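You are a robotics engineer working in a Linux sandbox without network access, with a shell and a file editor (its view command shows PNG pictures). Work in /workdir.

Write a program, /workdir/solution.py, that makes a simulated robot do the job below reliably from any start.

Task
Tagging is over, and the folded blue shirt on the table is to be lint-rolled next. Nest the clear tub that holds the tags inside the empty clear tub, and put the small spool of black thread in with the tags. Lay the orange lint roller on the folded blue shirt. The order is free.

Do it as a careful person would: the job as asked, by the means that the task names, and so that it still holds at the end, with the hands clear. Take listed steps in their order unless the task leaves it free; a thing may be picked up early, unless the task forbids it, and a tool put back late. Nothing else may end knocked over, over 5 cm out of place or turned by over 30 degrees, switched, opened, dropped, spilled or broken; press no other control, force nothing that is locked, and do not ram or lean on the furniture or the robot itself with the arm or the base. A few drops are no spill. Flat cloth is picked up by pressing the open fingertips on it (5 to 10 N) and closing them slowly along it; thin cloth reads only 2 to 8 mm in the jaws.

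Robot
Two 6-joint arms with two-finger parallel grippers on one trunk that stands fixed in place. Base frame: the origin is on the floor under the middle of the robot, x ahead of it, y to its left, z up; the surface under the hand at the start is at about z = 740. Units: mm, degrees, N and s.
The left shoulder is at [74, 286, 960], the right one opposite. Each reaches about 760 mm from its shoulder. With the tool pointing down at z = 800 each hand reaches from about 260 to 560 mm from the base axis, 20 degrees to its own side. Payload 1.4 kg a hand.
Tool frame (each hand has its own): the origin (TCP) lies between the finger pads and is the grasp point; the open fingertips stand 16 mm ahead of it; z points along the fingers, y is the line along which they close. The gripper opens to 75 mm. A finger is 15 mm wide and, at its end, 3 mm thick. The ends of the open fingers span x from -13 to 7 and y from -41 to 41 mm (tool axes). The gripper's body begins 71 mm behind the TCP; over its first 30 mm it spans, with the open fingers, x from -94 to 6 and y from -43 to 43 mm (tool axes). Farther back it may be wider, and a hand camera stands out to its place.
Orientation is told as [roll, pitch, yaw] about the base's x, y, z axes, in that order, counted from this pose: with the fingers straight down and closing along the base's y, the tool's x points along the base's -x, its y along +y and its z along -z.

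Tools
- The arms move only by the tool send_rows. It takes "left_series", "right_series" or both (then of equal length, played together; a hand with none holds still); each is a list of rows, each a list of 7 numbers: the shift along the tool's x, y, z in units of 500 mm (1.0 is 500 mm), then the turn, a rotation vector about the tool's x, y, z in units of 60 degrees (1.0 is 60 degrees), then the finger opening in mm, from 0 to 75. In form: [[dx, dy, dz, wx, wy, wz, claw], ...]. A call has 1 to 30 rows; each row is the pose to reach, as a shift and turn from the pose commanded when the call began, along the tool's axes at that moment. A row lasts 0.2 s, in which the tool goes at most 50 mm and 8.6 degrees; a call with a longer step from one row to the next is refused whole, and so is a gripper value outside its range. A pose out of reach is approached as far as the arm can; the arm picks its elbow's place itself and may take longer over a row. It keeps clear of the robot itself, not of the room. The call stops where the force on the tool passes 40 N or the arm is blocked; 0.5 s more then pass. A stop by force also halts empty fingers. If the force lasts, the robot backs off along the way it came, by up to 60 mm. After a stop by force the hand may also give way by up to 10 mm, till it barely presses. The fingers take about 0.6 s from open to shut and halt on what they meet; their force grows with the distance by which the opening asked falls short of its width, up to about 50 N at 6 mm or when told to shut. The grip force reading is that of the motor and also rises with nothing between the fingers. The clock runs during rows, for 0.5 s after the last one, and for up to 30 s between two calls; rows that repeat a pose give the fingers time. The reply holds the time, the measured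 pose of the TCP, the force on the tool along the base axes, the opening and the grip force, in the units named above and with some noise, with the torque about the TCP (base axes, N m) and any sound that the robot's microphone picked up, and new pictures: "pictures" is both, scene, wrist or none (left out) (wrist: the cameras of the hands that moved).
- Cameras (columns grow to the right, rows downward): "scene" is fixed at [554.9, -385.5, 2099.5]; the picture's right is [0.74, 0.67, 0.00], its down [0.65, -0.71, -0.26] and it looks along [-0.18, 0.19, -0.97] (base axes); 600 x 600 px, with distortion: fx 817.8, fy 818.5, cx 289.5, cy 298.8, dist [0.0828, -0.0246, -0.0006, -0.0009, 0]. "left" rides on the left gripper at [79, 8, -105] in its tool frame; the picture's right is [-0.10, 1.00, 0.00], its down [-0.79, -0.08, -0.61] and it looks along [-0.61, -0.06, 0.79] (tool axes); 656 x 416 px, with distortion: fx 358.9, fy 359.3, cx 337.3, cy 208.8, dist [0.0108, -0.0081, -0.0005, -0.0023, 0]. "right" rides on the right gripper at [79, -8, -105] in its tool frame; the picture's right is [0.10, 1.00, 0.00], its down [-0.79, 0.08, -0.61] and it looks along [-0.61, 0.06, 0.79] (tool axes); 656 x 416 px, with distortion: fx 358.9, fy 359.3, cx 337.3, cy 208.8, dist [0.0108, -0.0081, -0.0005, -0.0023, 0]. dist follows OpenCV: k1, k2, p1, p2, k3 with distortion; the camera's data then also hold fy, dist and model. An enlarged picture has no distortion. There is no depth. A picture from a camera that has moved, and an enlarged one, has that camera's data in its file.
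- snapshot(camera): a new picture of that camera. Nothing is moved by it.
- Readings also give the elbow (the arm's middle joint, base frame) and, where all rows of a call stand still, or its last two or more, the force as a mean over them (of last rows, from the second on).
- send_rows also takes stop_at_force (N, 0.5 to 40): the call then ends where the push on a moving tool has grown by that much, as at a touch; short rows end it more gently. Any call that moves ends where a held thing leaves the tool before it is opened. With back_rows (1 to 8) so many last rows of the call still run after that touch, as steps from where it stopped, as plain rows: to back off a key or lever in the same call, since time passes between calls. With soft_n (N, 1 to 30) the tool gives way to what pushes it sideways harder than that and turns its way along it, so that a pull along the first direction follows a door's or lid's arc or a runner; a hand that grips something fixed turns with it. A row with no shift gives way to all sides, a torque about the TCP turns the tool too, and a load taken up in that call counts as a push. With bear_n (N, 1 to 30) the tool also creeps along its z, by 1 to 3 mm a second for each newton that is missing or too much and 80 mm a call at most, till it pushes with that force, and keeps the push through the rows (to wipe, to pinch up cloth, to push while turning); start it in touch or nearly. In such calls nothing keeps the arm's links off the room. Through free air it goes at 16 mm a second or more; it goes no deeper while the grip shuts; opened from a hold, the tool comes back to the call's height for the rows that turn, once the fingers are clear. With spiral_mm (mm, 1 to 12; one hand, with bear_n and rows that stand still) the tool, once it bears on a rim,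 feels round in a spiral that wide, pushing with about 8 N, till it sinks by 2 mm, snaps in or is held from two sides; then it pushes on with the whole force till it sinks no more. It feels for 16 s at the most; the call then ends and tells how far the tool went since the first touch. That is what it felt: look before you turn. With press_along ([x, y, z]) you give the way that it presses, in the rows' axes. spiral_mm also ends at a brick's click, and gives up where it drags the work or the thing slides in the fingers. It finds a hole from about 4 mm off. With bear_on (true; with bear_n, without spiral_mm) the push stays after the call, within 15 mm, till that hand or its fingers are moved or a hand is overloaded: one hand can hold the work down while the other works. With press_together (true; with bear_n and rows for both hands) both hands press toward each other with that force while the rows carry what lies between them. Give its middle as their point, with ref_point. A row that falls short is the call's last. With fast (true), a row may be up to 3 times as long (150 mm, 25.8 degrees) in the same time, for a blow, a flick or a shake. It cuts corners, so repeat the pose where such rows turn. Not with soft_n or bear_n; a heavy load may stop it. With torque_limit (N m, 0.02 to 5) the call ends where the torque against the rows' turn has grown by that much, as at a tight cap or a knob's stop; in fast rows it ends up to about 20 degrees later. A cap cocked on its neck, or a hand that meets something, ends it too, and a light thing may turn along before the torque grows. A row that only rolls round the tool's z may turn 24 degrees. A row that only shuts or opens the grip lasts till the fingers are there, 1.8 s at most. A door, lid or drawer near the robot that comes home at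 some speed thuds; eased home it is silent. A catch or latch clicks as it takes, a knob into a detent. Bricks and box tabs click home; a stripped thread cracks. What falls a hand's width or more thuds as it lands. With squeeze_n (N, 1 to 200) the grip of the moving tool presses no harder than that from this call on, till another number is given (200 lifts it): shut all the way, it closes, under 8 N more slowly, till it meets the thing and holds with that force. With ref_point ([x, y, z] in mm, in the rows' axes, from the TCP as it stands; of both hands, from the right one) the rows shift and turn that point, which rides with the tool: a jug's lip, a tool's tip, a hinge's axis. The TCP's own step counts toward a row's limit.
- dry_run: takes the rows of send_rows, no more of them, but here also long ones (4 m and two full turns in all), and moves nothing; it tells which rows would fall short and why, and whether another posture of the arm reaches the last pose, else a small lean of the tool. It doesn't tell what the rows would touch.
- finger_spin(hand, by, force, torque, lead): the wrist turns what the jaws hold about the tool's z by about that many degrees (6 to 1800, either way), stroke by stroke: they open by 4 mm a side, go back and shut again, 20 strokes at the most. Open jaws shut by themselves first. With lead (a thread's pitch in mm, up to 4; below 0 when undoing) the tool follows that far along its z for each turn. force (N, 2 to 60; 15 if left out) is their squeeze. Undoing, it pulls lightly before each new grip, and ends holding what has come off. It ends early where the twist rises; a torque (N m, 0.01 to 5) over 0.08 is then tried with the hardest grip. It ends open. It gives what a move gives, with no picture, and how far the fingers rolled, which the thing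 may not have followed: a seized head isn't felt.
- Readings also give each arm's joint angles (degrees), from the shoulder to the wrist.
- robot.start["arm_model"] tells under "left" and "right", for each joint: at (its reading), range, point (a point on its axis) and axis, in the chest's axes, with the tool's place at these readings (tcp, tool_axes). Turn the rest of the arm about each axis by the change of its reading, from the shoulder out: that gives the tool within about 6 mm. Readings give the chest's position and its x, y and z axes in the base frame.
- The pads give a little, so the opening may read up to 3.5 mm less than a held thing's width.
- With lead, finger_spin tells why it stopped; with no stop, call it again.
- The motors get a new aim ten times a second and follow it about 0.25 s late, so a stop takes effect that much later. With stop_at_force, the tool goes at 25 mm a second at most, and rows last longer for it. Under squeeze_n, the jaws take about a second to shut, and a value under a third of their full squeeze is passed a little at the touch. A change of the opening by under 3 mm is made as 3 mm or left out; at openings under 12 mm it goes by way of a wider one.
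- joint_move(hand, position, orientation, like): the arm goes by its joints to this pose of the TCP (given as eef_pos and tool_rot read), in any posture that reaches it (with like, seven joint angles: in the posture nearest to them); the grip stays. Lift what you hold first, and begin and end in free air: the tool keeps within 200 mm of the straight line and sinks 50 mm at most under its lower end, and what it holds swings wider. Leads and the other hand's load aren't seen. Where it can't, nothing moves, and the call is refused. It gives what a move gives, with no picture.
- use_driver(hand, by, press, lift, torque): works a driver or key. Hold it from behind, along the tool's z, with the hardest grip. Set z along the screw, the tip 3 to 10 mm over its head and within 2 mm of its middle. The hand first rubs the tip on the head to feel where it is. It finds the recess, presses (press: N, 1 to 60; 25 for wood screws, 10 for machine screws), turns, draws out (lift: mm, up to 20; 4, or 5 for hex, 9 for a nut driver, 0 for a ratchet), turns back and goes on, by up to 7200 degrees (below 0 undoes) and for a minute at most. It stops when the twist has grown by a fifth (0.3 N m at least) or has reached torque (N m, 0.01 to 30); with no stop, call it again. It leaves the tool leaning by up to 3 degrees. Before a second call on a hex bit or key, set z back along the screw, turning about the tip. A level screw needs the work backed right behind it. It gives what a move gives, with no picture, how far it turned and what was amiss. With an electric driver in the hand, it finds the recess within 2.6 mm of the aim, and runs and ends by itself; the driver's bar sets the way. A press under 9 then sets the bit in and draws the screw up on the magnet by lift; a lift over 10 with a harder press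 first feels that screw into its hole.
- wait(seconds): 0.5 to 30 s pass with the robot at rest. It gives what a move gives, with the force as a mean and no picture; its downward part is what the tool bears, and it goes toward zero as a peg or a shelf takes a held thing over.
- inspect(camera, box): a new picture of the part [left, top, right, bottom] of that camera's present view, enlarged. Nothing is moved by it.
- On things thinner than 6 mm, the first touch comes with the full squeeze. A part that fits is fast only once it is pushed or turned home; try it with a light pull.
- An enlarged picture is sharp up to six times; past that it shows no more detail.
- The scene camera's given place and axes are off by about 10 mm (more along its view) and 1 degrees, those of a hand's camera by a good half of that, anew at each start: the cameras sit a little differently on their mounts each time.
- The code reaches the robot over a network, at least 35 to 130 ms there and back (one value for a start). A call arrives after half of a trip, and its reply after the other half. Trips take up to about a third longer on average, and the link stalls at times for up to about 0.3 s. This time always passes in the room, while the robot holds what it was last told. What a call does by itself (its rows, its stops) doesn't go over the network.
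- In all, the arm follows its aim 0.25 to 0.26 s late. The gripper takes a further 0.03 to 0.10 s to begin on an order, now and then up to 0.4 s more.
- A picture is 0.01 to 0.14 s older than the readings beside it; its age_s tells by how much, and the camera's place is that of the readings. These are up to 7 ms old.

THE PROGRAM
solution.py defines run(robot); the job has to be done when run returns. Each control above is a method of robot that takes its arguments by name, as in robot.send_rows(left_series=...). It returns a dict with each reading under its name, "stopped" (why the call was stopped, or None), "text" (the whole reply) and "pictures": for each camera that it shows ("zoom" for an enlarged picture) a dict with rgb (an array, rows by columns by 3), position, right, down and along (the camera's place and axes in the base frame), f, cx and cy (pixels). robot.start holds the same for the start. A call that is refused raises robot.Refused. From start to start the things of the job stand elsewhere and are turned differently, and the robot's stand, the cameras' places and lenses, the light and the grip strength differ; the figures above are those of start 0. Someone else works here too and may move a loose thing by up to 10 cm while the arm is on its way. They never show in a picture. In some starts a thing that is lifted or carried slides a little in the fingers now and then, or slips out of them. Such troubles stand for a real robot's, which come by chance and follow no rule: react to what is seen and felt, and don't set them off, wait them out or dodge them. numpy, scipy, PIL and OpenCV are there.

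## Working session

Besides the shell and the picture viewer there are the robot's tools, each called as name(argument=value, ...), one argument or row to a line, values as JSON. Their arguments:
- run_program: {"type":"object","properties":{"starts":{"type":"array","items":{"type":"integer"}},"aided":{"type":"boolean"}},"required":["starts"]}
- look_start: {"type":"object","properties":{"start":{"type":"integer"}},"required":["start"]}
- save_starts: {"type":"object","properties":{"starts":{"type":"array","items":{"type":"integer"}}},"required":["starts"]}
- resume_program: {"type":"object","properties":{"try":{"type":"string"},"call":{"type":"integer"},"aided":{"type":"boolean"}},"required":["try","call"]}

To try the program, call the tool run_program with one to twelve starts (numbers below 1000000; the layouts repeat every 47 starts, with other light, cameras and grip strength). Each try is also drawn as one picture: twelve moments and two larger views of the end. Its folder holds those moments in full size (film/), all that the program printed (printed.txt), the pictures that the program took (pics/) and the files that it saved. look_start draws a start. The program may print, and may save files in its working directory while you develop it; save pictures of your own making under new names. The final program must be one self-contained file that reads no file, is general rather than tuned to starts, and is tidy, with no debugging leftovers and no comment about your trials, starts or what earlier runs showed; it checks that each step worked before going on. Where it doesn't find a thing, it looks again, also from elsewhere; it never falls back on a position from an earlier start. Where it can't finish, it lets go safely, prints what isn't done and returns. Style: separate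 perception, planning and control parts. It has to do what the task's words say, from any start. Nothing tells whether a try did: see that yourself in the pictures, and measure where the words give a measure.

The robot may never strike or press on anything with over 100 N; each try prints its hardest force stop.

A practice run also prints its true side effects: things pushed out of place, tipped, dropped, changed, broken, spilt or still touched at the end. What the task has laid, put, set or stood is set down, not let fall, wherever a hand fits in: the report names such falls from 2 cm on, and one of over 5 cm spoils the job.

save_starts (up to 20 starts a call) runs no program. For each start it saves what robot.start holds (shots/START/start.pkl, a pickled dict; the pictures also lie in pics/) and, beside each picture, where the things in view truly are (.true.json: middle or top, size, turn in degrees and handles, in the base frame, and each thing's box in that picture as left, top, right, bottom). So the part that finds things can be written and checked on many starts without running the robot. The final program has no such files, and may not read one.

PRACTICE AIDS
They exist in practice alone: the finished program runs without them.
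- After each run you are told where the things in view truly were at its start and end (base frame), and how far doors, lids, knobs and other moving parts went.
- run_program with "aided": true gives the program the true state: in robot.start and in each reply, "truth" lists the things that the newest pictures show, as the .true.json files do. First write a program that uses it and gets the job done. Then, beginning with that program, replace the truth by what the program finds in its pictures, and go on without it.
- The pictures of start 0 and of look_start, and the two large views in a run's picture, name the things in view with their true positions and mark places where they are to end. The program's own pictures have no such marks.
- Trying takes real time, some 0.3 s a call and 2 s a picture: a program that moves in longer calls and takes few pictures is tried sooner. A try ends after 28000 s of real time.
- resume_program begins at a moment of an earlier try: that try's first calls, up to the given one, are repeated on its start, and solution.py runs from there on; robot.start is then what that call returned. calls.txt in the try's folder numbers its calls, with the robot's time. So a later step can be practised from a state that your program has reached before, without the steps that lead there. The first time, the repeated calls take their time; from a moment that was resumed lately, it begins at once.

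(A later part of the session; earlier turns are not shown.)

```bash
cd /workdir; cat parts/25_fit.py parts/28_hand.py; cat parts/35_layout.py
```

```text
# ======================================================================================
# Perception: fitting the edges of a known shape
# ======================================================================================

@dataclass
class Edges:
    """Points on a thing's edges, each with the edge's direction and the way to its paler side."""
    points: np.ndarray
    along: np.ndarray
    paler: np.ndarray

    @staticmethod
    def join(parts):
        return Edges(*(np.concatenate([getattr(part, name) for part in parts])
                       for name in ("points", "along", "paler")))

    def part(self, index):
        return Edges(self.points[index], self.along[index], self.paler[index])

    def moved(self, pose):
        return Edges(transform(pose, self.points), self.along @ pose[:3, :3].T, self.paler @ pose[:3, :3].T)


@dataclass
class Fit:
    pose: np.ndarray
    share: float = 0.0      # of the edge points in view, the share that lies on an edge of the picture
    in_view: float = 0.0    # the share of the edge points that is in view


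ON_TABLE = np.eye(6)[:, [0, 1, 5]]
UPRIGHT = np.eye(6)[:, [0, 1, 2, 5]]
FREE = np.eye(6)


def rounded_outline(half_x, half_y, radius, z, count):
    """Evenly spaced points of a rounded rectangle, with their outward normals."""
    core = np.array([half_x - radius, half_y - radius])
    angles = np.concatenate([np.linspace(k, k + 1, 24) for k in range(4)]) * np.pi / 2
    corners = np.repeat(core * [[1, 1], [-1, 1], [-1, -1], [1, -1]], 24, axis=0)
    path = corners + radius * np.stack([np.cos(angles), np.sin(angles)], axis=1)
    path, angles = np.vstack([path, path[:1]]), np.append(angles, 2 * np.pi)
    length = np.concatenate([[0.0], np.cumsum(np.linalg.norm(np.diff(path, axis=0), axis=1) + 1e-9)])
    at = (np.arange(count) + 0.5) / count * length[-1]
    angles = np.interp(at, length, angles)
    points = np.stack([np.interp(at, length, path[:, 0]), np.interp(at, length, path[:, 1]), np.full(count, z)], axis=1)
    return points, np.stack([np.cos(angles), np.sin(angles), np.zeros(count)], axis=1)


def ring_edges(ring, count, pale_inside):
    points, outward = rounded_outline(*ring, count)
    return Edges(points, np.cross(UP, outward), -outward if pale_inside else outward)


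def project_edges(view, edges, pose):
    """Pixels of the edge points, and their normals in the picture, pointing to the paler side."""
    pixels = view.project(transform(pose, edges.points))
    along = unit(view.project(transform(pose, edges.points + edges.along)) - pixels)
    paler = view.project(transform(pose, edges.points + edges.paler)) - pixels
    normals = np.stack([-along[:, 1], along[:, 0]], axis=1)
    return pixels, normals * np.sign(np.sum(normals * paler, axis=1))[:, None]


def find_edges(view, image, edges, pose, reach_mm, least):
    """For each edge point, how far along its normal the picture grows paler, and how sharply."""
    pixels, normals = project_edges(view, edges, pose)
    scale = view.pixels_per_mm(transform(pose, edges.points))
    reach = np.maximum(reach_mm * scale, 2.0)
    offsets = reach[:, None] * np.linspace(-1, 1, 21)
    sideways = np.stack([-normals[:, 1], normals[:, 0]], axis=1)[:, None]
    spots = pixels[:, None] + offsets[..., None] * normals[:, None]
    half = np.clip(0.6 * scale, 1.0, 2.0)[:, None, None] * normals[:, None]
    rise = np.mean([sample(image, spots + side * sideways + half) - sample(image, spots + side * sideways - half)
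                    for side in (-2.0, 0.0, 2.0)], axis=0)
    peaks = (rise[:, 1:-1] >= rise[:, :-2]) & (rise[:, 1:-1] > rise[:, 2:])
    liking = np.where(peaks, np.minimum(rise[:, 1:-1], 4 * least), 0.0) * (1 - 0.6 * np.linspace(-0.9, 0.9, 19) ** 2)
    index, best = np.arange(len(pixels)), 1 + np.argmax(liking, axis=1)
    before, at, after = (rise[index, best + k] for k in (-1, 0, 1))
    between = np.clip(0.5 * (after - before) / np.maximum(2 * at - before - after, 1e-6), -0.5, 0.5)
    visible = view.sees(pixels, 4) & view.sees(spots[:, 0]) & view.sees(spots[:, -1])
    found = visible & (liking.max(axis=1) > 0) & (at > least)
    return pixels, normals, offsets[index, best] + between * reach / 10, reach, visible, found


def fit_edges(view, image, shape, pose, freedom=ON_TABLE, reaches=(4.0, 3.0, 2.0, 1.5, 1.5), least=0.05):
    """Moves the pose till the edges of `shape(pose)` lie on the image's.

    The columns of `freedom` are the steps that it may take; the shorter one is, the more it is held back.
    """
    steps = freedom.T * [1.0, 1.0, 1.0, 0.01, 0.01, 0.01]
    total = np.zeros(len(steps))
    for reach_mm in reaches:
        edges = shape(pose)
        pixels, normals, offsets, reach, _, found = find_edges(view, image, edges, pose, reach_mm, least)
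        if found.sum() < 12:
            return Fit(pose)
        motions = [view.project(transform(stepped(pose, step), edges.points)) - pixels for step in steps]
        slopes = np.sum(np.array(motions) * normals, axis=2).T[found]
        change, weight = np.zeros(len(steps)), np.ones(len(slopes))
        for _ in range(4):
            weighted = slopes * weight[:, None]
            change = np.linalg.solve(weighted.T @ slopes + 0.05 * np.eye(len(steps)),
                                     weighted.T @ offsets[found] - 0.05 * total)
            weight = 1 / (1 + ((offsets[found] - slopes @ change) / (0.25 * reach[found])) ** 2) ** 1.5
        pose, total = stepped(pose, change @ steps), total + change
    _, _, offsets, reach, visible, found = find_edges(view, image, shape(pose), pose, 1.5, least)
    close = found & (np.abs(offsets) < 0.6 * reach)
    return Fit(pose, close.sum() / max(visible.sum(), 1), visible.mean())


def edge_evidence(view, image, edges, poses, blur_px, cap):
    """For many poses at once: the mean capped rise of the image across the edges."""
    smooth = blur(image, blur_px)
    rises = np.dstack(np.gradient(smooth)[::-1]) * (2.5 * blur_px)
    scores = []
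    for chunk in np.array_split(np.asarray(poses), max(1, len(poses) * len(edges.points) // 150000)):
        local = inverse(view.pose) @ chunk
        at, ahead, paler = (view.pixels(points @ local[:, :3, :3].transpose(0, 2, 1) + local[:, None, :3, 3])
                            for points in (edges.points, edges.points + edges.along, edges.points + edges.paler))
        normals = unit((ahead - at)[..., ::-1] * [-1, 1])
        normals *= np.sign(np.sum(normals * (paler - at), axis=-1, keepdims=True))
        rise = np.clip(np.sum(sample(rises, at) * normals, axis=-1) / cap, -0.5, 1.0)
        visible = view.sees(at)
        scores.append((rise * visible).sum(axis=1) / np.maximum(visible.sum(axis=1), 0.3 * len(edges.points)))
    return np.concatenate(scores)


def poses_around(pose, shifts, turns=((0.0, 0.0, 0.0),)):
    """The pose with every combination of the given shifts and turns about its own origin."""
    shifts = np.asarray(shifts, float)
    poses = np.tile(np.eye(4), (len(turns), len(shifts), 1, 1))
    poses[:, :, :3, :3] = (turn(np.asarray(turns, float)) @ pose[:3, :3])[:, None]
    poses[:, :, :3, 3] = pose[:3, 3] + shifts
    return poses.reshape(-1, 4, 4)


def lattice(*axes):
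    """All points of a lattice; each axis is given as (half range, step)."""
    values = [np.arange(-int(half / step), int(half / step) + 1) * step for half, step in axes]
    return np.array(list(itertools.product(*values)), float)


# ======================================================================================
# Perception: the hand in its own camera
# ======================================================================================

# A finger, in tool axes: its back as (thickness, z) at x = 7, and the far edge of its pad as (x, z).
FINGER_BACK = np.array([[1.8, 15.0], [2.8, 10.0], [4.2, 3.0], [5.6, -5.0], [8.0, -13.0], [12.0, -23.0],
                        [16.5, -35.0], [20.5, -45.0], [22.7, -51.0], [23.0, -57.0]])
FINGER_PAD = np.array([[5.0, 17.0], [-5.0, 16.7], [-8.5, 15.3], [-18.0, 3.5], [-25.5, -9.0], [-32.0, -20.0],
                       [-37.0, -31.0]])
WIDE_OPEN = 75.0


def finger_lines(gap, side):
    back = np.stack([np.full(len(FINGER_BACK), 7.0), side * (gap / 2 + FINGER_BACK[:, 0]), FINGER_BACK[:, 1]], axis=1)
    pad = np.stack([FINGER_PAD[:, 0], np.full(len(FINGER_PAD), side * gap / 2), FINGER_PAD[:, 1]], axis=1)
    return back, pad


def line_edges(corners, paler, spacing):
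    parts = []
    for start, end in zip(corners[:-1], corners[1:]):
        count = max(1, int(round(np.linalg.norm(end - start) / spacing)))
        points = start + (np.arange(count)[:, None] + 0.5) / count * (end - start)
        parts.append(Edges(points, np.tile(unit(end - start), (count, 1)), np.tile(paler, (count, 1))))
    return Edges.join(parts)


def open_finger_edges():
    parts = []
    for side in (-1, 1):
        back, pad = finger_lines(WIDE_OPEN, side)
        parts += [line_edges(back[:-1], [0.0, side, 0.0], 1.5), line_edges(pad[:-1], [0.0, -side, 0.0], 1.5)]
    return Edges.join(parts)


def find_open_fingers(view, told_tool):
    """Where the tool truly is, for the view's pose, as its open fingers show."""
    edges, image = open_finger_edges(), view.redness()
    along = view.pose[:3, :3]
    poses = poses_around(told_tool, lattice((14, 1.0), (14, 1.0), (22, 2.0)) @ along.T)
    best = poses[np.argmax(edge_evidence(view, image, edges.part(np.s_[::3]), poses, 2.5, 0.5))]
    return fit_edges(view, blur(image, 0.7), lambda _: edges, best, FREE[:, :3], (2.0, 1.5, 1.0, 1.0), 0.12)


def fill_hull(view, mask, points):
    local = transform(inverse(view.pose), points)
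    pixels = view.pixels(local[local[:, 2] > 15.0])
    if len(pixels) >= 3:
        cv2.fillConvexPoly(mask, cv2.convexHull(np.rint(pixels).astype(np.int32)), 1)


def block_body(view, points):
    """Marks what a body with these corner points hides."""
    mask = np.zeros_like(view.blocked)
    fill_hull(view, mask, points)
    view.blocked |= cv2.dilate(mask, disc(5))


def block_fingers(view, tool, gap):
    """Marks what the fingers and the gripper's body hide."""
    mask = np.zeros_like(view.blocked)
    for side in (-1, 1):
        back, pad = finger_lines(gap, side)
        pad = np.vstack([pad, [[-60.0, side * gap / 2, -60.0]]])
        for top, bottom in ((18.0, -5.1), (4.0, -23.1), (-8.0, -61.0)):
            part = np.vstack([back, pad, back * [1, 0, 1] + [0, side * gap / 2, 0]])
            fill_hull(view, mask, transform(tool, part[(part[:, 2] <= top) & (part[:, 2] >= bottom)]))
    body = [(x, y, z) for x in (7.0, -90.0) for y in (-gap / 2 - 24, gap / 2 + 24) for z in (-58.0, -80.0)]
    fill_hull(view, mask, transform(tool, body))
    fill_hull(view, mask, transform(tool, [(x, y, z) for x in (7.0, -90.0) for y in (-45, 45) for z in (-58.0, -80.0)]))
    view.blocked |= cv2.dilate(mask, disc(5))



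# ======================================================================================
# Perception: the layout, a dict from each thing's name to its pose (for the shirt, its outline)
# ======================================================================================

WORK_AREA = Grid([30.0, -820.0], [980.0, 780.0], 2.0)


def grid_around(pose, half):
    return Grid(pose[:2, 3] - half, pose[:2, 3] + half, 2.0)


def best_fit(fits, least):
    return max((fit for fit in fits if fit.share > least and fit.in_view > 0.3), key=lambda fit: fit.share, default=None)


def find_level_tubs(view, grid):
    """The tubs that stand level, singly or nested, and how well the picture bears out the one with the tags."""
    found, fits, share = {}, [], 0.0
    for pose in Tub.places(view, grid):
        single = Tub.fit(view, pose, 20.0)
        if Tub.dark_share(view, single.pose) < 0.08:
            fits.append((single, {"empty tub": single.pose}))
        else:
            nest = Tub.match(view, pose, 20.0, (0.0, Tub.NESTED_RISE))
            fits += [(single, {"tag tub": single.pose}),
                     (nest, {"empty tub": nest.pose, "tag tub": raised(nest.pose, Tub.NESTED_RISE)})]
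    note("tubs", [(list(tubs), fit.pose[:2, 3], fit.share, fit.in_view) for fit, tubs in fits if fit.share > 0.7])
    for fit, tubs in sorted(fits, key=lambda item: -item[0].share):
        apart = all(gap_between(fit.pose, pose)[0] > 110.0 for pose in found.values())
        if fit.share > max(0.8, 1.0 - 0.3 * fit.in_view) and fit.in_view > 0.35 and apart and not set(tubs) & set(found):
            found.update(tubs)
            share = fit.share if "tag tub" in tubs else share
    return found, share


def find_tubs(view, grid, before):
    """Both tubs. Unless they plainly stand apart, a tag tub that lies askew is looked for as well."""
    found, share = find_level_tubs(view, grid)
    likely = {**before, **found}
    if not {"tag tub", "empty tub"} <= set(likely) or (len(found) == 2 and share > 0.85 and not tubs_are_nested(found)):
        return found
    searches = ((likely["tag tub"], 9.0), (levelled(likely["tag tub"], TABLE_Z + 24.0), 38.0))
    upper, lower = max((Tub.fit_pair(view, pose, likely["empty tub"], span) for pose, span in searches),
                       key=lambda fits: fits[0].share + fits[1].share)
    note("pair", upper.pose[:3, 3], np.degrees(tilt_of(upper.pose)), upper.share, upper.in_view, lower.pose[:2, 3], lower.share, lower.in_view)
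    if upper.share > max(share + 0.04, 0.78) and upper.in_view > 0.35 and Tub.dark_share(view, upper.pose) > 0.08:
        found["tag tub"] = upper.pose
        if lower.share > 0.75:
            found["empty tub"] = lower.pose
    return found


def is_inside(spool, tub):
    x, y, _ = transform(inverse(tub), spool[:3, 3])
    return rounded_distance(x, y, *Tub.FLANGE_IN[:3]) < -6.0


def find_spool(view, grid, tub):
    fits = Spool.search(view, grid)
    if tub is not None:
        floor = tub @ flat_pose(0.0, 0.0, 0.0, Tub.TAGS_Z - TABLE_Z)
        inside = [Fit(floor @ fit.pose, fit.share, fit.in_view)
                  for fit in Spool.search(view.in_frame(floor), grid_around(np.eye(4), 120.0))]
        fits = [fit for fit in fits if not is_inside(fit.pose, tub)] + [fit for fit in inside if is_inside(fit.pose, tub)]
    note("spool", [(fit.pose[:3, 3], Spool.stands(fit.pose), fit.share) for fit in sorted(fits, key=lambda fit: -fit.share)[:3]])
    fit = best_fit(fits, 0.68)
    return {"spool": fit.pose} if fit else {}


def find_roller(view, grid):
    fit = best_fit([fit for fit in Roller.search(view, grid) if Roller.handle_evidence(view, fit.pose) > 0.13], 0.62)
    note("roller", fit and (fit.pose[:2, 3], fit.share, Roller.handle_evidence(view, fit.pose)))
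    return {"roller": fit.pose} if fit else {}


def find_things(view, grid, names, before):
    """Those of the named things that the view shows within the grid; `before` is the layout as last known."""
    found = find_tubs(view, grid, before) if {"tag tub", "empty tub"} & set(names) else {}
    if "spool" in names:
        found.update(find_spool(view, grid, {**before, **found}.get("tag tub")))
    if "roller" in names:
        found.update(find_roller(view, grid))
    if "shirt" in names:
        found["shirt"] = Shirt.search(view, grid, found.get("roller"))
    return {name: pose for name, pose in found.items() if pose is not None}


def confirm(view, name, layout):
    """The thing's exact pose if a hand's view shows it about where the layout has it, else None."""
    pose, (kind, least) = layout[name], {"spool": (Spool, 0.55), "roller": (Roller, 0.55)}.get(name, (Tub, 0.8))
    if name == "tag tub" and Tub.is_askew(pose) and "empty tub" in layout:
        fit = Tub.fit_pair(view, pose, layout["empty tub"], 9.0)[0]
    else:
        fit = kind.fit(view, pose, 12.0)
    note("confirm", name, (inverse(pose) @ fit.pose)[:3, 3], np.degrees(gap_between(pose, fit.pose)[1]), fit.share, fit.in_view)
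    if kind is not Roller:
        least -= 0.12 * is_near(fit.pose, pose, 4.0, 2.0)
        return fit.pose if fit.share > least and fit.in_view > 0.2 else None
    note("handle", Roller.handle_evidence(view, pose))
    if fit.share > least and fit.in_view > 0.6:
        return shifted(pose, fit.pose[:3, 3] - pose[:3, 3])
    return pose if Roller.handle_evidence(view, pose) > 0.16 else None


def tubs_are_nested(layout):
    upper, lower = layout["tag tub"], layout["empty tub"]
    return gap_between(upper, raised(lower, Tub.NESTED_RISE))[0] < 6.0 and tilt_of(upper) < rad(5)


def spool_is_with_tags(layout):
    return is_inside(layout["spool"], layout["tag tub"])


def roller_is_on_shirt(layout):
    return layout["shirt"].depth_of(transform(layout["roller"], Roller.FEET)).min() > 5.0


class SceneCamera:
    """The fixed camera. Its first survey sets the map that all poses refer to."""

    PART = 0.35

    def __init__(self, robot):
        self.robot, self.lens = robot, View(robot.start["pictures"]["scene"])
        self.size = np.array([self.lens.width, self.lens.height])
        self.view = self.cast = self.table = self.base = None

    def _enlarged(self, corner):
        """A part of the picture; its upper left corner is given in shares of the whole."""
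        corner = np.clip(corner, 0.0, 1.0 - self.PART)
        box = np.rint([corner * self.size, (corner + self.PART) * self.size]).astype(int)
        return self.robot.inspect(camera="scene", box=box.ravel().tolist())["pictures"]["zoom"]

    def glance(self, pose):
        """An enlarged view of what lies round this pose."""
        view = View(self._enlarged(self.lens.project(pose[:3, 3], self.view.pose) / self.size - self.PART / 2))
        view.pose, view.located = self.view.pose, True
        return view.balanced(self.cast)

    def survey(self, before):
        view = stitch([self._enlarged(corner) for corner in itertools.product(np.linspace(0.0, 1.0 - self.PART, 3), repeat=2)])
        if self.view is None:
            self.cast = colour_cast(view)
            heights = (Tub.seeming_height(view, pose) for pose in Tub.places(view.balanced(self.cast), WORK_AREA))
            heights = list(itertools.islice(filter(None, heights), 2)) or [TABLE_Z]
            view.pose = raised(view.pose, TABLE_Z - np.mean(heights))
            self.table, self.base = TableMap(view), Platform.search(view)
        else:
            view.balanced(self.cast).pose = self.view.pose
        self.view = view
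        return find_things(view, WORK_AREA, THINGS, before)

    def bare_table(self, room, lifted=np.zeros((0, 3))):
        """A test of which points lie over bare table, with that much room, once the body `lifted` is gone."""
        bare = wood_mask(self.view).astype(np.uint8)
        gone = np.zeros_like(bare)
        fill_hull(self.view, gone, lifted)
        bare, seen = WORK_AREA.render(self.view, bare | cv2.dilate(gone, disc(6)), TABLE_Z)
        bare = cv2.morphologyEx(bare * seen, cv2.MORPH_CLOSE, disc(2))
        bare = cv2.erode(bare, disc(room / WORK_AREA.step), borderValue=0)
        return lambda points: sample(bare, WORK_AREA.cells(points)) > 0
```

```bash
cd /workdir; cat parts/30_things.py
```

```text
# ======================================================================================
# Perception: the things of the job
# ======================================================================================

def cylinder_edges(radius, low, high, eye, spacing, pale_inside=True, rims="outline"):
    """The outline of a cylinder about z as seen from `eye`, or its side lines with the rims that face the eye."""
    sign = 1.0 if pale_inside else -1.0
    bearing, spread = np.arctan2(eye[1], eye[0]), np.arccos(min(radius / max(np.hypot(*eye[:2]), 1e-6), 1.0))
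    parts = []
    for angle in (bearing - spread, bearing + spread) if spread > 0 and high - low > 2 * spacing else ():
        outward = np.array([np.cos(angle), np.sin(angle), 0.0])
        parts.append(line_edges(radius * outward + np.outer([low + 1, high - 1], UP), -sign * outward, spacing))
    angles = np.linspace(0, 2 * np.pi, int(2 * np.pi * radius / spacing), endpoint=False)
    outward = np.stack([np.cos(angles), np.sin(angles), 0 * angles], axis=1)
    side_shows = np.abs(wrap(angles - bearing)) < spread
    for z, facing in ((low, -1.0), (high, 1.0)):
        cap_shows = facing * (eye[2] - z) > 0
        keep = {"outline": side_shows != cap_shows, "facing": side_shows, "none": side_shows & False}[rims]
        inward = np.where(side_shows[:, None], -facing * UP, -outward)
        parts.append(Edges((radius * outward + z * UP)[keep], np.cross(UP, outward)[keep], sign * inward[keep]))
    return Edges.join(parts)


def eye_in(pose, view):
    return transform(inverse(pose), view.pose[:3, 3])


def match_shape(layers, kernels, grid, half_size, yaws, count, spacing):
    """The places and turns at which kernels, given as functions of (x, y), best match the rendered layers."""
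    cells = int(half_size / grid.step)
    x, y = np.meshgrid(*[np.arange(-cells, cells + 1) * grid.step] * 2)
    best, best_yaw = np.full(layers[0].shape, -np.inf, np.float32), np.zeros(layers[0].shape)
    for yaw in yaws:
        along, across = x * np.cos(yaw) + y * np.sin(yaw), y * np.cos(yaw) - x * np.sin(yaw)
        score = sum(cv2.filter2D(layer, -1, kernel(along, across).astype(np.float32), borderType=cv2.BORDER_CONSTANT)
                    for layer, kernel in zip(layers, kernels))
        best_yaw[score > best] = yaw
        best = np.maximum(best, score)
    found = []
    for _ in range(count):
        _, score, _, cell = cv2.minMaxLoc(best)
        found.append((*grid.place(cell), best_yaw[cell[::-1]]))
        cv2.circle(best, cell, int(spacing / grid.step), -1e9, -1)
    return found


def contrast(bright, dark):
    return bright / bright.sum() - dark / dark.sum()


def rounded_distance(x, y, half_x, half_y, radius):
    dx, dy = np.abs(x) - half_x + radius, np.abs(y) - half_y + radius
    return np.hypot(np.maximum(dx, 0), np.maximum(dy, 0)) + np.minimum(np.maximum(dx, dy), 0) - radius


def level_layer(view, image, grid, z, low, high):
    """The image on the level z, scaled so that `low` to `high` becomes 0 to 1."""
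    scale = view.focal[0] / (view.pose[2, 3] - z)
    layer, seen = grid.render(view, blur(image, 0.35 * grid.step * scale), z)
    return (np.clip((layer - low) / (high - low), 0.0, 1.0) * seen).astype(np.float32)


def settle(view, image, shape, pose, shifts, turns, blur_mm, cap):
    """The pose near the given one whose edges the image bears out best."""
    edges = shape(pose)
    skip = max(1, len(edges.points) // 110)
    poses = poses_around(pose, shifts, turns)
    blur_px = max(1.0, blur_mm * float(view.pixels_per_mm(pose[:3, 3])))
    return poses[np.argmax(edge_evidence(view, image, edges.part(np.s_[::skip]), poses, blur_px, cap))]


def level_shifts(half, step):
    return lattice((half, step), (half, step), (0, 1))


def yaw_turns(half_degrees, step_degrees):
    return rad(lattice((0, 1), (0, 1), (half_degrees, step_degrees)))


class Tub:
    """Origin under the middle of the base; x across, y along the tub. Rings: half x, half y, corner radius, z."""

    FLANGE_OUT, FLANGE_IN = (62.5, 89.5, 30.9, 51.0), (58.1, 85.2, 26.2, 49.5)
    LEDGE_OUT, LEDGE_IN = (59.7, 86.8, 28.2, 36.6), (54.1, 81.2, 22.3, 35.0)
    BASE = (45.5, 72.5, 14.0, 1.0)
    HEIGHT, NESTED_RISE, TAGS_Z = 51.0, 16.0, 8.0
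    EDGES = Edges.join([ring_edges(ring, 71, pale_inside) for ring, pale_inside in
                        ((FLANGE_OUT, True), (FLANGE_IN, False), (LEDGE_OUT, True), (LEDGE_IN, False))])

    @staticmethod
    def shape(_):
        return Tub.EDGES

    @staticmethod
    def sight(eye, points):
        """For rays from the eye through the points: the layers of plastic on each, and whether it may meet the tags."""
        slope_x, slope_y = ((points[..., axis] - eye[..., axis]) / (points[..., 2] - eye[..., 2]) for axis in (0, 1))

        def inside(ring, z):
            x, y = eye[..., 0] + slope_x * (z - eye[..., 2]), eye[..., 1] + slope_y * (z - eye[..., 2])
            return 0.5 - 0.5 * np.tanh(rounded_distance(x, y, *ring[:3]) / 1.1)

        rings = (Tub.FLANGE_OUT, Tub.FLANGE_IN, Tub.LEDGE_OUT, Tub.LEDGE_IN, Tub.BASE)
        flange, mouth, ledge, throat, base = (inside(ring, ring[3]) for ring in rings)
        layers = flange - mouth + ledge - throat + 0.3 * np.maximum(np.maximum(mouth, throat), base)
        return layers, np.maximum(base, inside(Tub.BASE, 24.0)) > 0.15

    @staticmethod
    def cuts(count):
        """Rows of points across the rim, from inside to outside."""
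        rim, outward = rounded_outline(*Tub.FLANGE_OUT, count)
        return rim[:, None] + np.arange(-24.0, 20.1, 1.2)[:, None] * outward[:, None]

    @staticmethod
    def rim_agreement(view, image, poses, cuts, sights, lag):
        """How each cut across the rim of a tub at each pose bears out the sights along it, and whether it counts.

        What is compared is the change of whiteness over `lag` samples; a cut counts if it shows against the wood.
        """
        layers, tags = zip(*sights)
        pixels = view.project(placed(poses, cuts.reshape(-1, 3))).reshape(len(poses), *cuts.shape[:2], 2)
        usable, whiteness = view.sees(pixels) & (sum(tags) == 0), sample(image, pixels)
        seen, expected = ((values[..., lag:] - values[..., :-lag]) * (usable[..., lag:] & usable[..., :-lag])
                          for values in (whiteness, 1 - 0.5 ** sum(layers)))
        power = np.sum(expected ** 2, axis=-1)
        agreement = np.sum(seen * expected, axis=-1) / np.sqrt((np.sum(seen ** 2, axis=-1) + 0.02) * (power + 0.01))
        return agreement, (power > 0.3) & (whiteness[..., -1] < WOOD_WHITENESS)

    @staticmethod
    def best_match(poses, agreement, counts):
        best = np.argmax(np.sum(np.maximum(agreement, 0.0) ** 2, axis=1))
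        return Fit(poses[best], agreement[best, counts[best]].sum() / max(counts[best].sum(), 12), counts[best].mean())

    @staticmethod
    def match(view, pose, span, rises=(0.0,)):
        """The level pose near the given one at which tubs, stacked at these rises, best explain the picture."""
        image, cuts, fit = blur(view.whiteness(), 0.7), Tub.cuts(48), Fit(pose)
        for shifts, turns, lag in ((level_shifts(span, 2.5), yaw_turns(2, 2), 4),
                                   (level_shifts(3.0, 1.0), yaw_turns(3, 1), 3),
                                   (level_shifts(1.0, 0.5), yaw_turns(0.5, 0.5), 3)):
            poses, eye = poses_around(fit.pose, shifts, turns), eye_in(fit.pose, view)
            sights = [Tub.sight(eye - rise * UP, cuts - rise * UP) for rise in rises]
            fit = Tub.best_match(poses, *Tub.rim_agreement(view, image, poses, cuts, sights, lag))
        return fit

    @staticmethod
    def fit_pair(view, upper, lower, span):
        """Fits two tubs at once: one near `upper` that may lie at any slant, and one on the table near `lower`."""
        image, rim = blur(view.whiteness(), 0.7), flat_pose(0.0, 0.0, 0.0, Tub.HEIGHT)

        def varied(pose, steps):
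            poses = np.tile(pose @ rim, (len(steps), 1, 1))
            poses[:, :3, :3] = turn(steps[:, 3:]) @ pose[:3, :3]
            poses[:, :3, 3] += steps[:, :3]
            return poses @ inverse(rim)

        def agreements(steps, cuts, lag):
            pair = varied(upper, steps[:6].T), varied(lower, (ON_TABLE @ steps[6:]).T)
            frames = [np.linalg.inv(poses) for poses in pair]
            for poses in pair:
                sights = [Tub.sight(placed(frame, view.pose[None, :3, 3])[:, None].astype(np.float32),
                                    placed(frame @ poses, cuts.reshape(-1, 3)).reshape(-1, *cuts.shape).astype(np.float32))
                          for frame in frames]
                yield (poses, *Tub.rim_agreement(view, image, poses, cuts, sights, lag))

        def misfit(steps):
            return -sum(np.sum(np.maximum(part, 0.0) ** 2, axis=1) for _, part, _ in agreements(steps, Tub.cuts(24), 4))

        spans = span * np.array([1.0, 1.0, 0.8, *rad([0.8, 0.8, 0.55]), 0.45, 0.45, rad(0.3)])
        best = min((differential_evolution(misfit, np.stack([-spans, spans], axis=1), maxiter=120, tol=0.002, seed=seed,
                                           mutation=(0.4, 0.9), recombination=0.9, polish=False, updating="deferred",
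                                           vectorized=True) for seed in range(3)), key=lambda result: result.fun)
        return [Tub.best_match(*parts) for parts in agreements(best.x[:, None], Tub.cuts(48), 3)]

    @staticmethod
    def is_askew(pose):
        return tilt_of(pose) > rad(0.1)

    @staticmethod
    def fit_held(view, pose, tool):
        """Fits a tub that hangs in the fingers, where it may have swung about the pinch and slid a little."""
        image, pinch = view.blueness(), drawn_back(tool, -10.0)
        in_pinch = inverse(pinch) @ pose
        edges = Tub.EDGES.moved(in_pinch)
        poses = pinch @ np.array([make_pose(turn(swing)) for swing in rad(lattice((27, 1.5), (18, 1.5), (0, 1)))])
        best = poses[np.argmax(edge_evidence(view, image, edges.part(np.s_[::2]), poses, 2.5, 0.12))]
        freedom = np.kron(np.eye(2), tool[:3, :3]) * [0.15, 0.1, 0.15, 0.5, 0.5, 0.15]
        fit = fit_edges(view, blur(image, 0.7), lambda _: edges, best, freedom)
        return Fit(fit.pose @ in_pinch, fit.share, fit.in_view)

    @staticmethod
    def fit(view, pose, span):
        """Fits a tub that stands on the table or, if the pose is that high, in the other tub."""
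        return Tub.match(view, pose, span, (0.0, -Tub.NESTED_RISE) if pose[2, 3] > TABLE_Z + 8.0 else (0.0,))

    @staticmethod
    def seeming_height(view, pose):
        """The height at which a single tub near this pose stands by its size in the picture, or None."""
        rough = Tub.match(view, pose, 12.0)
        if rough.share < 0.5 or rough.in_view < 0.35:
            return None
        sight = view.pose[:3, 3] - raised(rough.pose, Tub.HEIGHT)[:3, 3]
        fits = [Tub.match(view, shifted(rough.pose, rise * sight / sight[2]), 2.5) for rise in np.arange(-48, 49, 6.0)]
        best = max(fits, key=lambda fit: fit.share)
        exact = fit_edges(view, blur(view.whiteness(), 0.7), Tub.shape, best.pose, UPRIGHT, (2.0, 1.5, 1.5))
        note("height", best.pose[:3, 3], best.share, best.in_view, exact.pose[2, 3], exact.share)
        return exact.pose[2, 3] if best.share > 0.88 else None

    @staticmethod
    def places(view, grid):
        """The likeliest poses of tubs on the table."""
        def band(outer, inner):
            def kernel(x, y):
                off = np.abs(rounded_distance(x, y, *((np.array(outer) + inner)[:3] / 2)))
                return contrast(np.exp(-(off / 2.5) ** 2), np.exp(-(off / 8.0) ** 2))
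            return kernel

        layers = [level_layer(view, view.whiteness(), grid, TABLE_Z + z, -0.75, -0.15) for z in (50.0, 36.0)]
        kernels = [band(Tub.FLANGE_OUT, Tub.FLANGE_IN), band(Tub.LEDGE_OUT, Tub.LEDGE_IN)]
        return [flat_pose(*place) for place in match_shape(layers, kernels, grid, 115, rad(np.arange(0, 180, 4.0)), 5, 60)]

    @staticmethod
    def dark_share(view, pose):
        """How much of the tub's floor is covered by black tags."""
        pixels = view.project(transform(pose, lattice((36, 2), (62, 2), (0, 1)) + Tub.TAGS_Z * UP))
        colours = sample(view.log_rgb, pixels)[view.sees(pixels)]
        return float(np.mean((colours[:, 0] < 4.45) & (colours[:, 2] - colours[:, 0] > -0.2))) if len(colours) else 0.0

    @staticmethod
    def body():
        return np.vstack([rounded_outline(*ring, 36)[0] for ring in (Tub.FLANGE_OUT, Tub.LEDGE_OUT, Tub.BASE)])


class Spool:
    """Origin in its middle; z along its axis."""

    RADIUS, HALF, FLANGE, THREAD, HOLE = 14.0, 21.3, 2.2, 12.2, 3.4

    @staticmethod
    def standing(x, y, floor=TABLE_Z):
        return flat_pose(x, y, 0.0, floor + Spool.HALF)

    @staticmethod
    def lying(x, y, yaw, floor=TABLE_Z):
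        return flat_pose(x, y, yaw, floor + Spool.RADIUS) @ make_pose(turn([0.0, np.pi / 2, 0.0]))

    @staticmethod
    def stands(pose):
        return abs(pose[2, 2]) > 0.7

    @staticmethod
    def edges(view, pose):
        eye, inner = eye_in(pose, view), Spool.HALF - Spool.FLANGE
        parts = [cylinder_edges(Spool.RADIUS, low, high, eye, 1.8)
                 for low, high in ((inner, Spool.HALF), (-Spool.HALF, -inner))]
        parts.append(cylinder_edges(Spool.THREAD, -inner, inner, eye, 2.5, False, "none"))
        if abs(unit(eye)[2]) > 0.5:
            parts.append(ring_edges((Spool.HOLE,) * 3 + (np.sign(eye[2]) * Spool.HALF,), 14, False))
        edges = Edges.join(parts)
        sight = edges.points[:, None] + np.arange(1.0, 60.0, 0.7)[:, None] * unit(eye - edges.points)[:, None]
        radial, axial = np.hypot(sight[..., 0], sight[..., 1]), np.abs(sight[..., 2])
        solid = (axial < Spool.HALF - 0.1) & (radial < np.where(axial > inner, Spool.RADIUS - 0.1, Spool.THREAD - 0.3))
        shows = ~solid.any(axis=1)
        return edges.part(shows)

    @staticmethod
    def fit(view, pose, span):
        def shape(at):
            return Spool.edges(view, at)

        image = view.paleness()
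        turns = yaw_turns(0, 1) if Spool.stands(pose) else yaw_turns(12, 4)
        pose = settle(view, image, shape, pose, level_shifts(span, 1.0), turns, 0.8, 0.4)
        return fit_edges(view, blur(image, 0.7), shape, pose, ON_TABLE, (2.0, 1.5, 1.5, 1.0), 0.12)

    @staticmethod
    def search(view, grid):
        def top(x, y):
            r = np.hypot(x, y)
            return contrast((r > 5) & (r < 12.5), (r > 15.5) & (r < 20)) + 0.5 * contrast((r > 5) & (r < 8), r < 3)

        def thread(x, y):
            return contrast((np.abs(x) < 17) & (np.abs(y) < 10), rounded_distance(x, y, 28, 22, 6) < 0)

        def flanges(x, y):
            return contrast((np.abs(np.abs(x) - 21) < 3) & (np.abs(y) < 12), rounded_distance(x, y, 30, 22, 6) < 0)

        pale = level_layer(view, view.paleness(), grid, TABLE_Z + 2 * Spool.HALF, 4.0, 5.3)
        poses = [Spool.standing(x, y) for x, y, _ in match_shape([pale], [top], grid, 22, [0.0], 8, 25)]
        layers = [level_layer(view, image, grid, TABLE_Z + Spool.RADIUS, *span)
                  for image, span in ((view.redness(), (4.7, 4.0)), (view.paleness(), (4.5, 5.2)))]
        places = match_shape(layers, [thread, flanges], grid, 38, rad(np.arange(0, 180, 15.0)), 6, 30)
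        poses += [Spool.lying(*place) for place in places]
        return [Spool.fit(view, pose, 6.0) for pose in poses]

    @staticmethod
    def body():
        return np.vstack([rounded_outline(*[Spool.RADIUS] * 3, z, 10)[0] for z in (-Spool.HALF, 0.0, Spool.HALF)])


class Roller:
    """As it lies: origin on the table under the middle of the roll; x toward the handle."""

    RADIUS, HALF_ROLL, NECK, MIDDLE = 23.5, 51.5, 81.0, 85.0
    ARCH = np.array([[0, 23.5], [71, 35.0], [84, 37.0], [100, 36.0], [120, 32.0], [140, 25.0], [160, 16.5], [185, 7.0]])
    HANDLE = np.array([[84, 14.5], [90, 12.4], [98, 11.9], [118, 13.2], [146, 14.8], [172, 13.0], [186, 9.5], [192, 4]])
    FORK = np.array([[0, 56.5], [21, 56.5], [34, 55.5], [42, 53.5], [49, 50.5], [55, 46], [60, 40], [68, 25], [71, 8]])
    FEET = np.array([[0.0, -HALF_ROLL, 0.0], [0.0, HALF_ROLL, 0.0], [185.0, 0.0, 0.0]])
    ROLL = make_pose(turn([np.pi / 2, 0.0, 0.0]), (0.0, 0.0, RADIUS))

    @staticmethod
    def on_axis(x, y):
        return np.stack(np.broadcast_arrays(x, y, np.interp(x, *Roller.ARCH.T)), axis=-1)

    @staticmethod
    def roll_edges(view, pose):
        eye = eye_in(pose @ Roller.ROLL, view)
        edges = cylinder_edges(Roller.RADIUS, -Roller.HALF_ROLL, Roller.HALF_ROLL, eye, 2.0, rims="facing")
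        return edges.moved(Roller.ROLL)

    @staticmethod
    def handle_edges():
        return Edges.join([line_edges(Roller.on_axis(Roller.HANDLE[:, 0], side * Roller.HANDLE[:, 1]),
                                      [0.0, -side, 0.0], 2.0) for side in (-1, 1)])

    @staticmethod
    def handle_evidence(view, pose):
        """How clearly a handle's outline shows where this pose would have it."""
        edges, scale = Roller.handle_edges(), float(view.pixels_per_mm(pose[:3, 3]))
        pixels, normals = project_edges(view, edges, pose)
        colours = sample(blur(view.log_rgb, 0.5 * scale), pixels[:, None] + normals[:, None] * scale * np.arange(-4, 4.1)[:, None])
        step = np.linalg.norm(colours[:, 2:] - colours[:, :-2], axis=-1).max(axis=1)
        visible = view.sees(pixels)
        return float(np.minimum(step[visible], 0.3).mean()) if visible.mean() > 0.3 else 0.08

    @staticmethod
    def fit(view, pose, span):
        def shape(at):
            return Roller.roll_edges(view, at)

        image = view.paleness()
        pose = settle(view, image, shape, pose, level_shifts(span, 1.5), yaw_turns(6, 2), 1.2, 0.3)
        return fit_edges(view, blur(image, 0.7), shape, pose, ON_TABLE, (3.0, 2.5, 2.0, 1.5), 0.08)

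    @staticmethod
    def search(view, grid):
        def roll(x, y):
            return contrast((np.abs(x) < 20) & (np.abs(y) < 48), rounded_distance(x, y, 36, 62, 8) < 0)

        pale = level_layer(view, view.paleness(), grid, TABLE_Z + Roller.RADIUS + 6, 4.6, 5.3)
        fits = []
        for place in match_shape([pale], [roll], grid, 72, rad(np.arange(0, 180, 7.5)), 5, 40):
            fit = Roller.fit(view, flat_pose(*place), 9.0)
            fit.pose = max((fit.pose, fit.pose @ flat_pose(0, 0, np.pi, 0)), key=lambda at: Roller.handle_evidence(view, at))
            fits.append(fit)
        return fits

    @staticmethod
    def body():
        roll = np.vstack([rounded_outline(*[Roller.RADIUS] * 3, z, 10)[0] for z in np.linspace(-59, 59, 7)])
        frame = [Roller.on_axis(line[:, 0], side * line[:, 1]) + lift * UP
                 for line in (Roller.HANDLE, Roller.FORK) for side in (-1, 1) for lift in (0.0, 10.0)]
        return np.vstack([transform(Roller.ROLL, roll)] + frame)


class Platform:
    """The dark slab that bears the robot's arms, in the base frame. It overhangs the table just higher than a tub."""

    MIDDLE, HALF, BOTTOM, TOP = np.array([41.5, 0.0]), np.array([120.5, 433.0]), 795.0, 860.0

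    @staticmethod
    def edges(view, base):
        eye, parts = eye_in(base, view), []
        corners = Platform.MIDDLE + Platform.HALF * [[1, -1], [1, 1], [-1, 1], [-1, -1]]
        for start, end in zip(corners, np.roll(corners, -1, axis=0)):
            outward = np.cross(unit([*(end - start), 0.0]), UP)
            z = Platform.BOTTOM if (eye[:2] - start) @ outward[:2] > 0 else Platform.TOP
            parts.append(line_edges(np.array([[*start, z], [*end, z]]), outward, 6.0))
        return Edges.join(parts)

    @staticmethod
    def search(view):
        """The robot's base frame as the slab's outline shows it, or None."""
        def shape(at):
            return Platform.edges(view, at)

        def ends(at):
            edges = shape(at)
            return edges.part(np.abs(edges.paler[:, 1]) > 0.5)

        image = blur(view.lightness(), 0.7)
        base = settle(view, image, shape, np.eye(4), lattice((66, 2), (0, 1), (0, 1)), yaw_turns(3, 0.25), 2.0, 0.3)
        base = settle(view, image, ends, base, lattice((0, 1), (70, 1), (0, 1)), yaw_turns(0, 1), 2.0, 0.3)
        fit = fit_edges(view, image, shape, base, ON_TABLE, (4.0, 3.0, 2.0, 2.0), 0.1)
        ends_found = find_edges(view, image, ends(fit.pose), fit.pose, 5.0, 0.1)[-1].sum()
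        note("platform", fit.pose[:2, 3], np.degrees(yaw_of(fit.pose)), fit.share, fit.in_view, ends_found)
        return fit.pose if fit.share > 0.3 and ends_found > 12 else None


@dataclass
class Shirt:
    outline: np.ndarray

    TOP = TABLE_Z + 4.0

    def depth_of(self, points):
        """How far inside the outline each point lies."""
        outline = self.outline.astype(np.float32)
        return np.array([cv2.pointPolygonTest(outline, (float(x), float(y)), True) for x, y in points[:, :2]])

    def middle(self):
        moments = cv2.moments(self.outline.astype(np.float32))
        return np.array([moments["m10"], moments["m01"]]) / moments["m00"]

    @staticmethod
    def search(view, grid, roller):
        """The large blue patch with dark trim that has the most table round it; the roller may lie across it."""
        cover = np.zeros_like(view.blocked)
        if roller is not None:
            fill_hull(view, cover, transform(roller, Roller.body()))
        layers, seen = grid.render(view, np.dstack([blur(view.log_rgb, 1.5), wood_mask(view), cover]), Shirt.TOP)
        white, green = layers[..., 2] - layers[..., 0], layers[..., 1] - layers[..., 0]
        covered = layers[..., 4] > 0.5
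        blue = cv2.morphologyEx((seen & ~covered & (white > 0.11) & (green < 0.24)).astype(np.uint8), cv2.MORPH_OPEN, disc(2))
        count, labels = cv2.connectedComponents(cv2.morphologyEx(blue | covered, cv2.MORPH_CLOSE, disc(14 / grid.step)))
        best, best_wood = None, 0.3
        for cells in filter(len, (np.argwhere((labels == label) & (blue > 0)) for label in range(1, count))):
            hull = cv2.convexHull(cells[:, ::-1].astype(np.int32))
            if not 25000 < cv2.contourArea(hull) * grid.step ** 2 < 80000:
                continue
            patch = cv2.fillConvexPoly(np.zeros_like(blue), hull, 1)
            around = cv2.dilate(patch, disc(16 / grid.step)) > patch
            wood = float(np.mean(layers[..., 3][around & seen] > 0.5))
            if wood > best_wood and np.mean(white[patch > 0] > 0.38) > 0.03:
                best, best_wood = Shirt(grid.place(hull[:, 0])), wood
        return best
```

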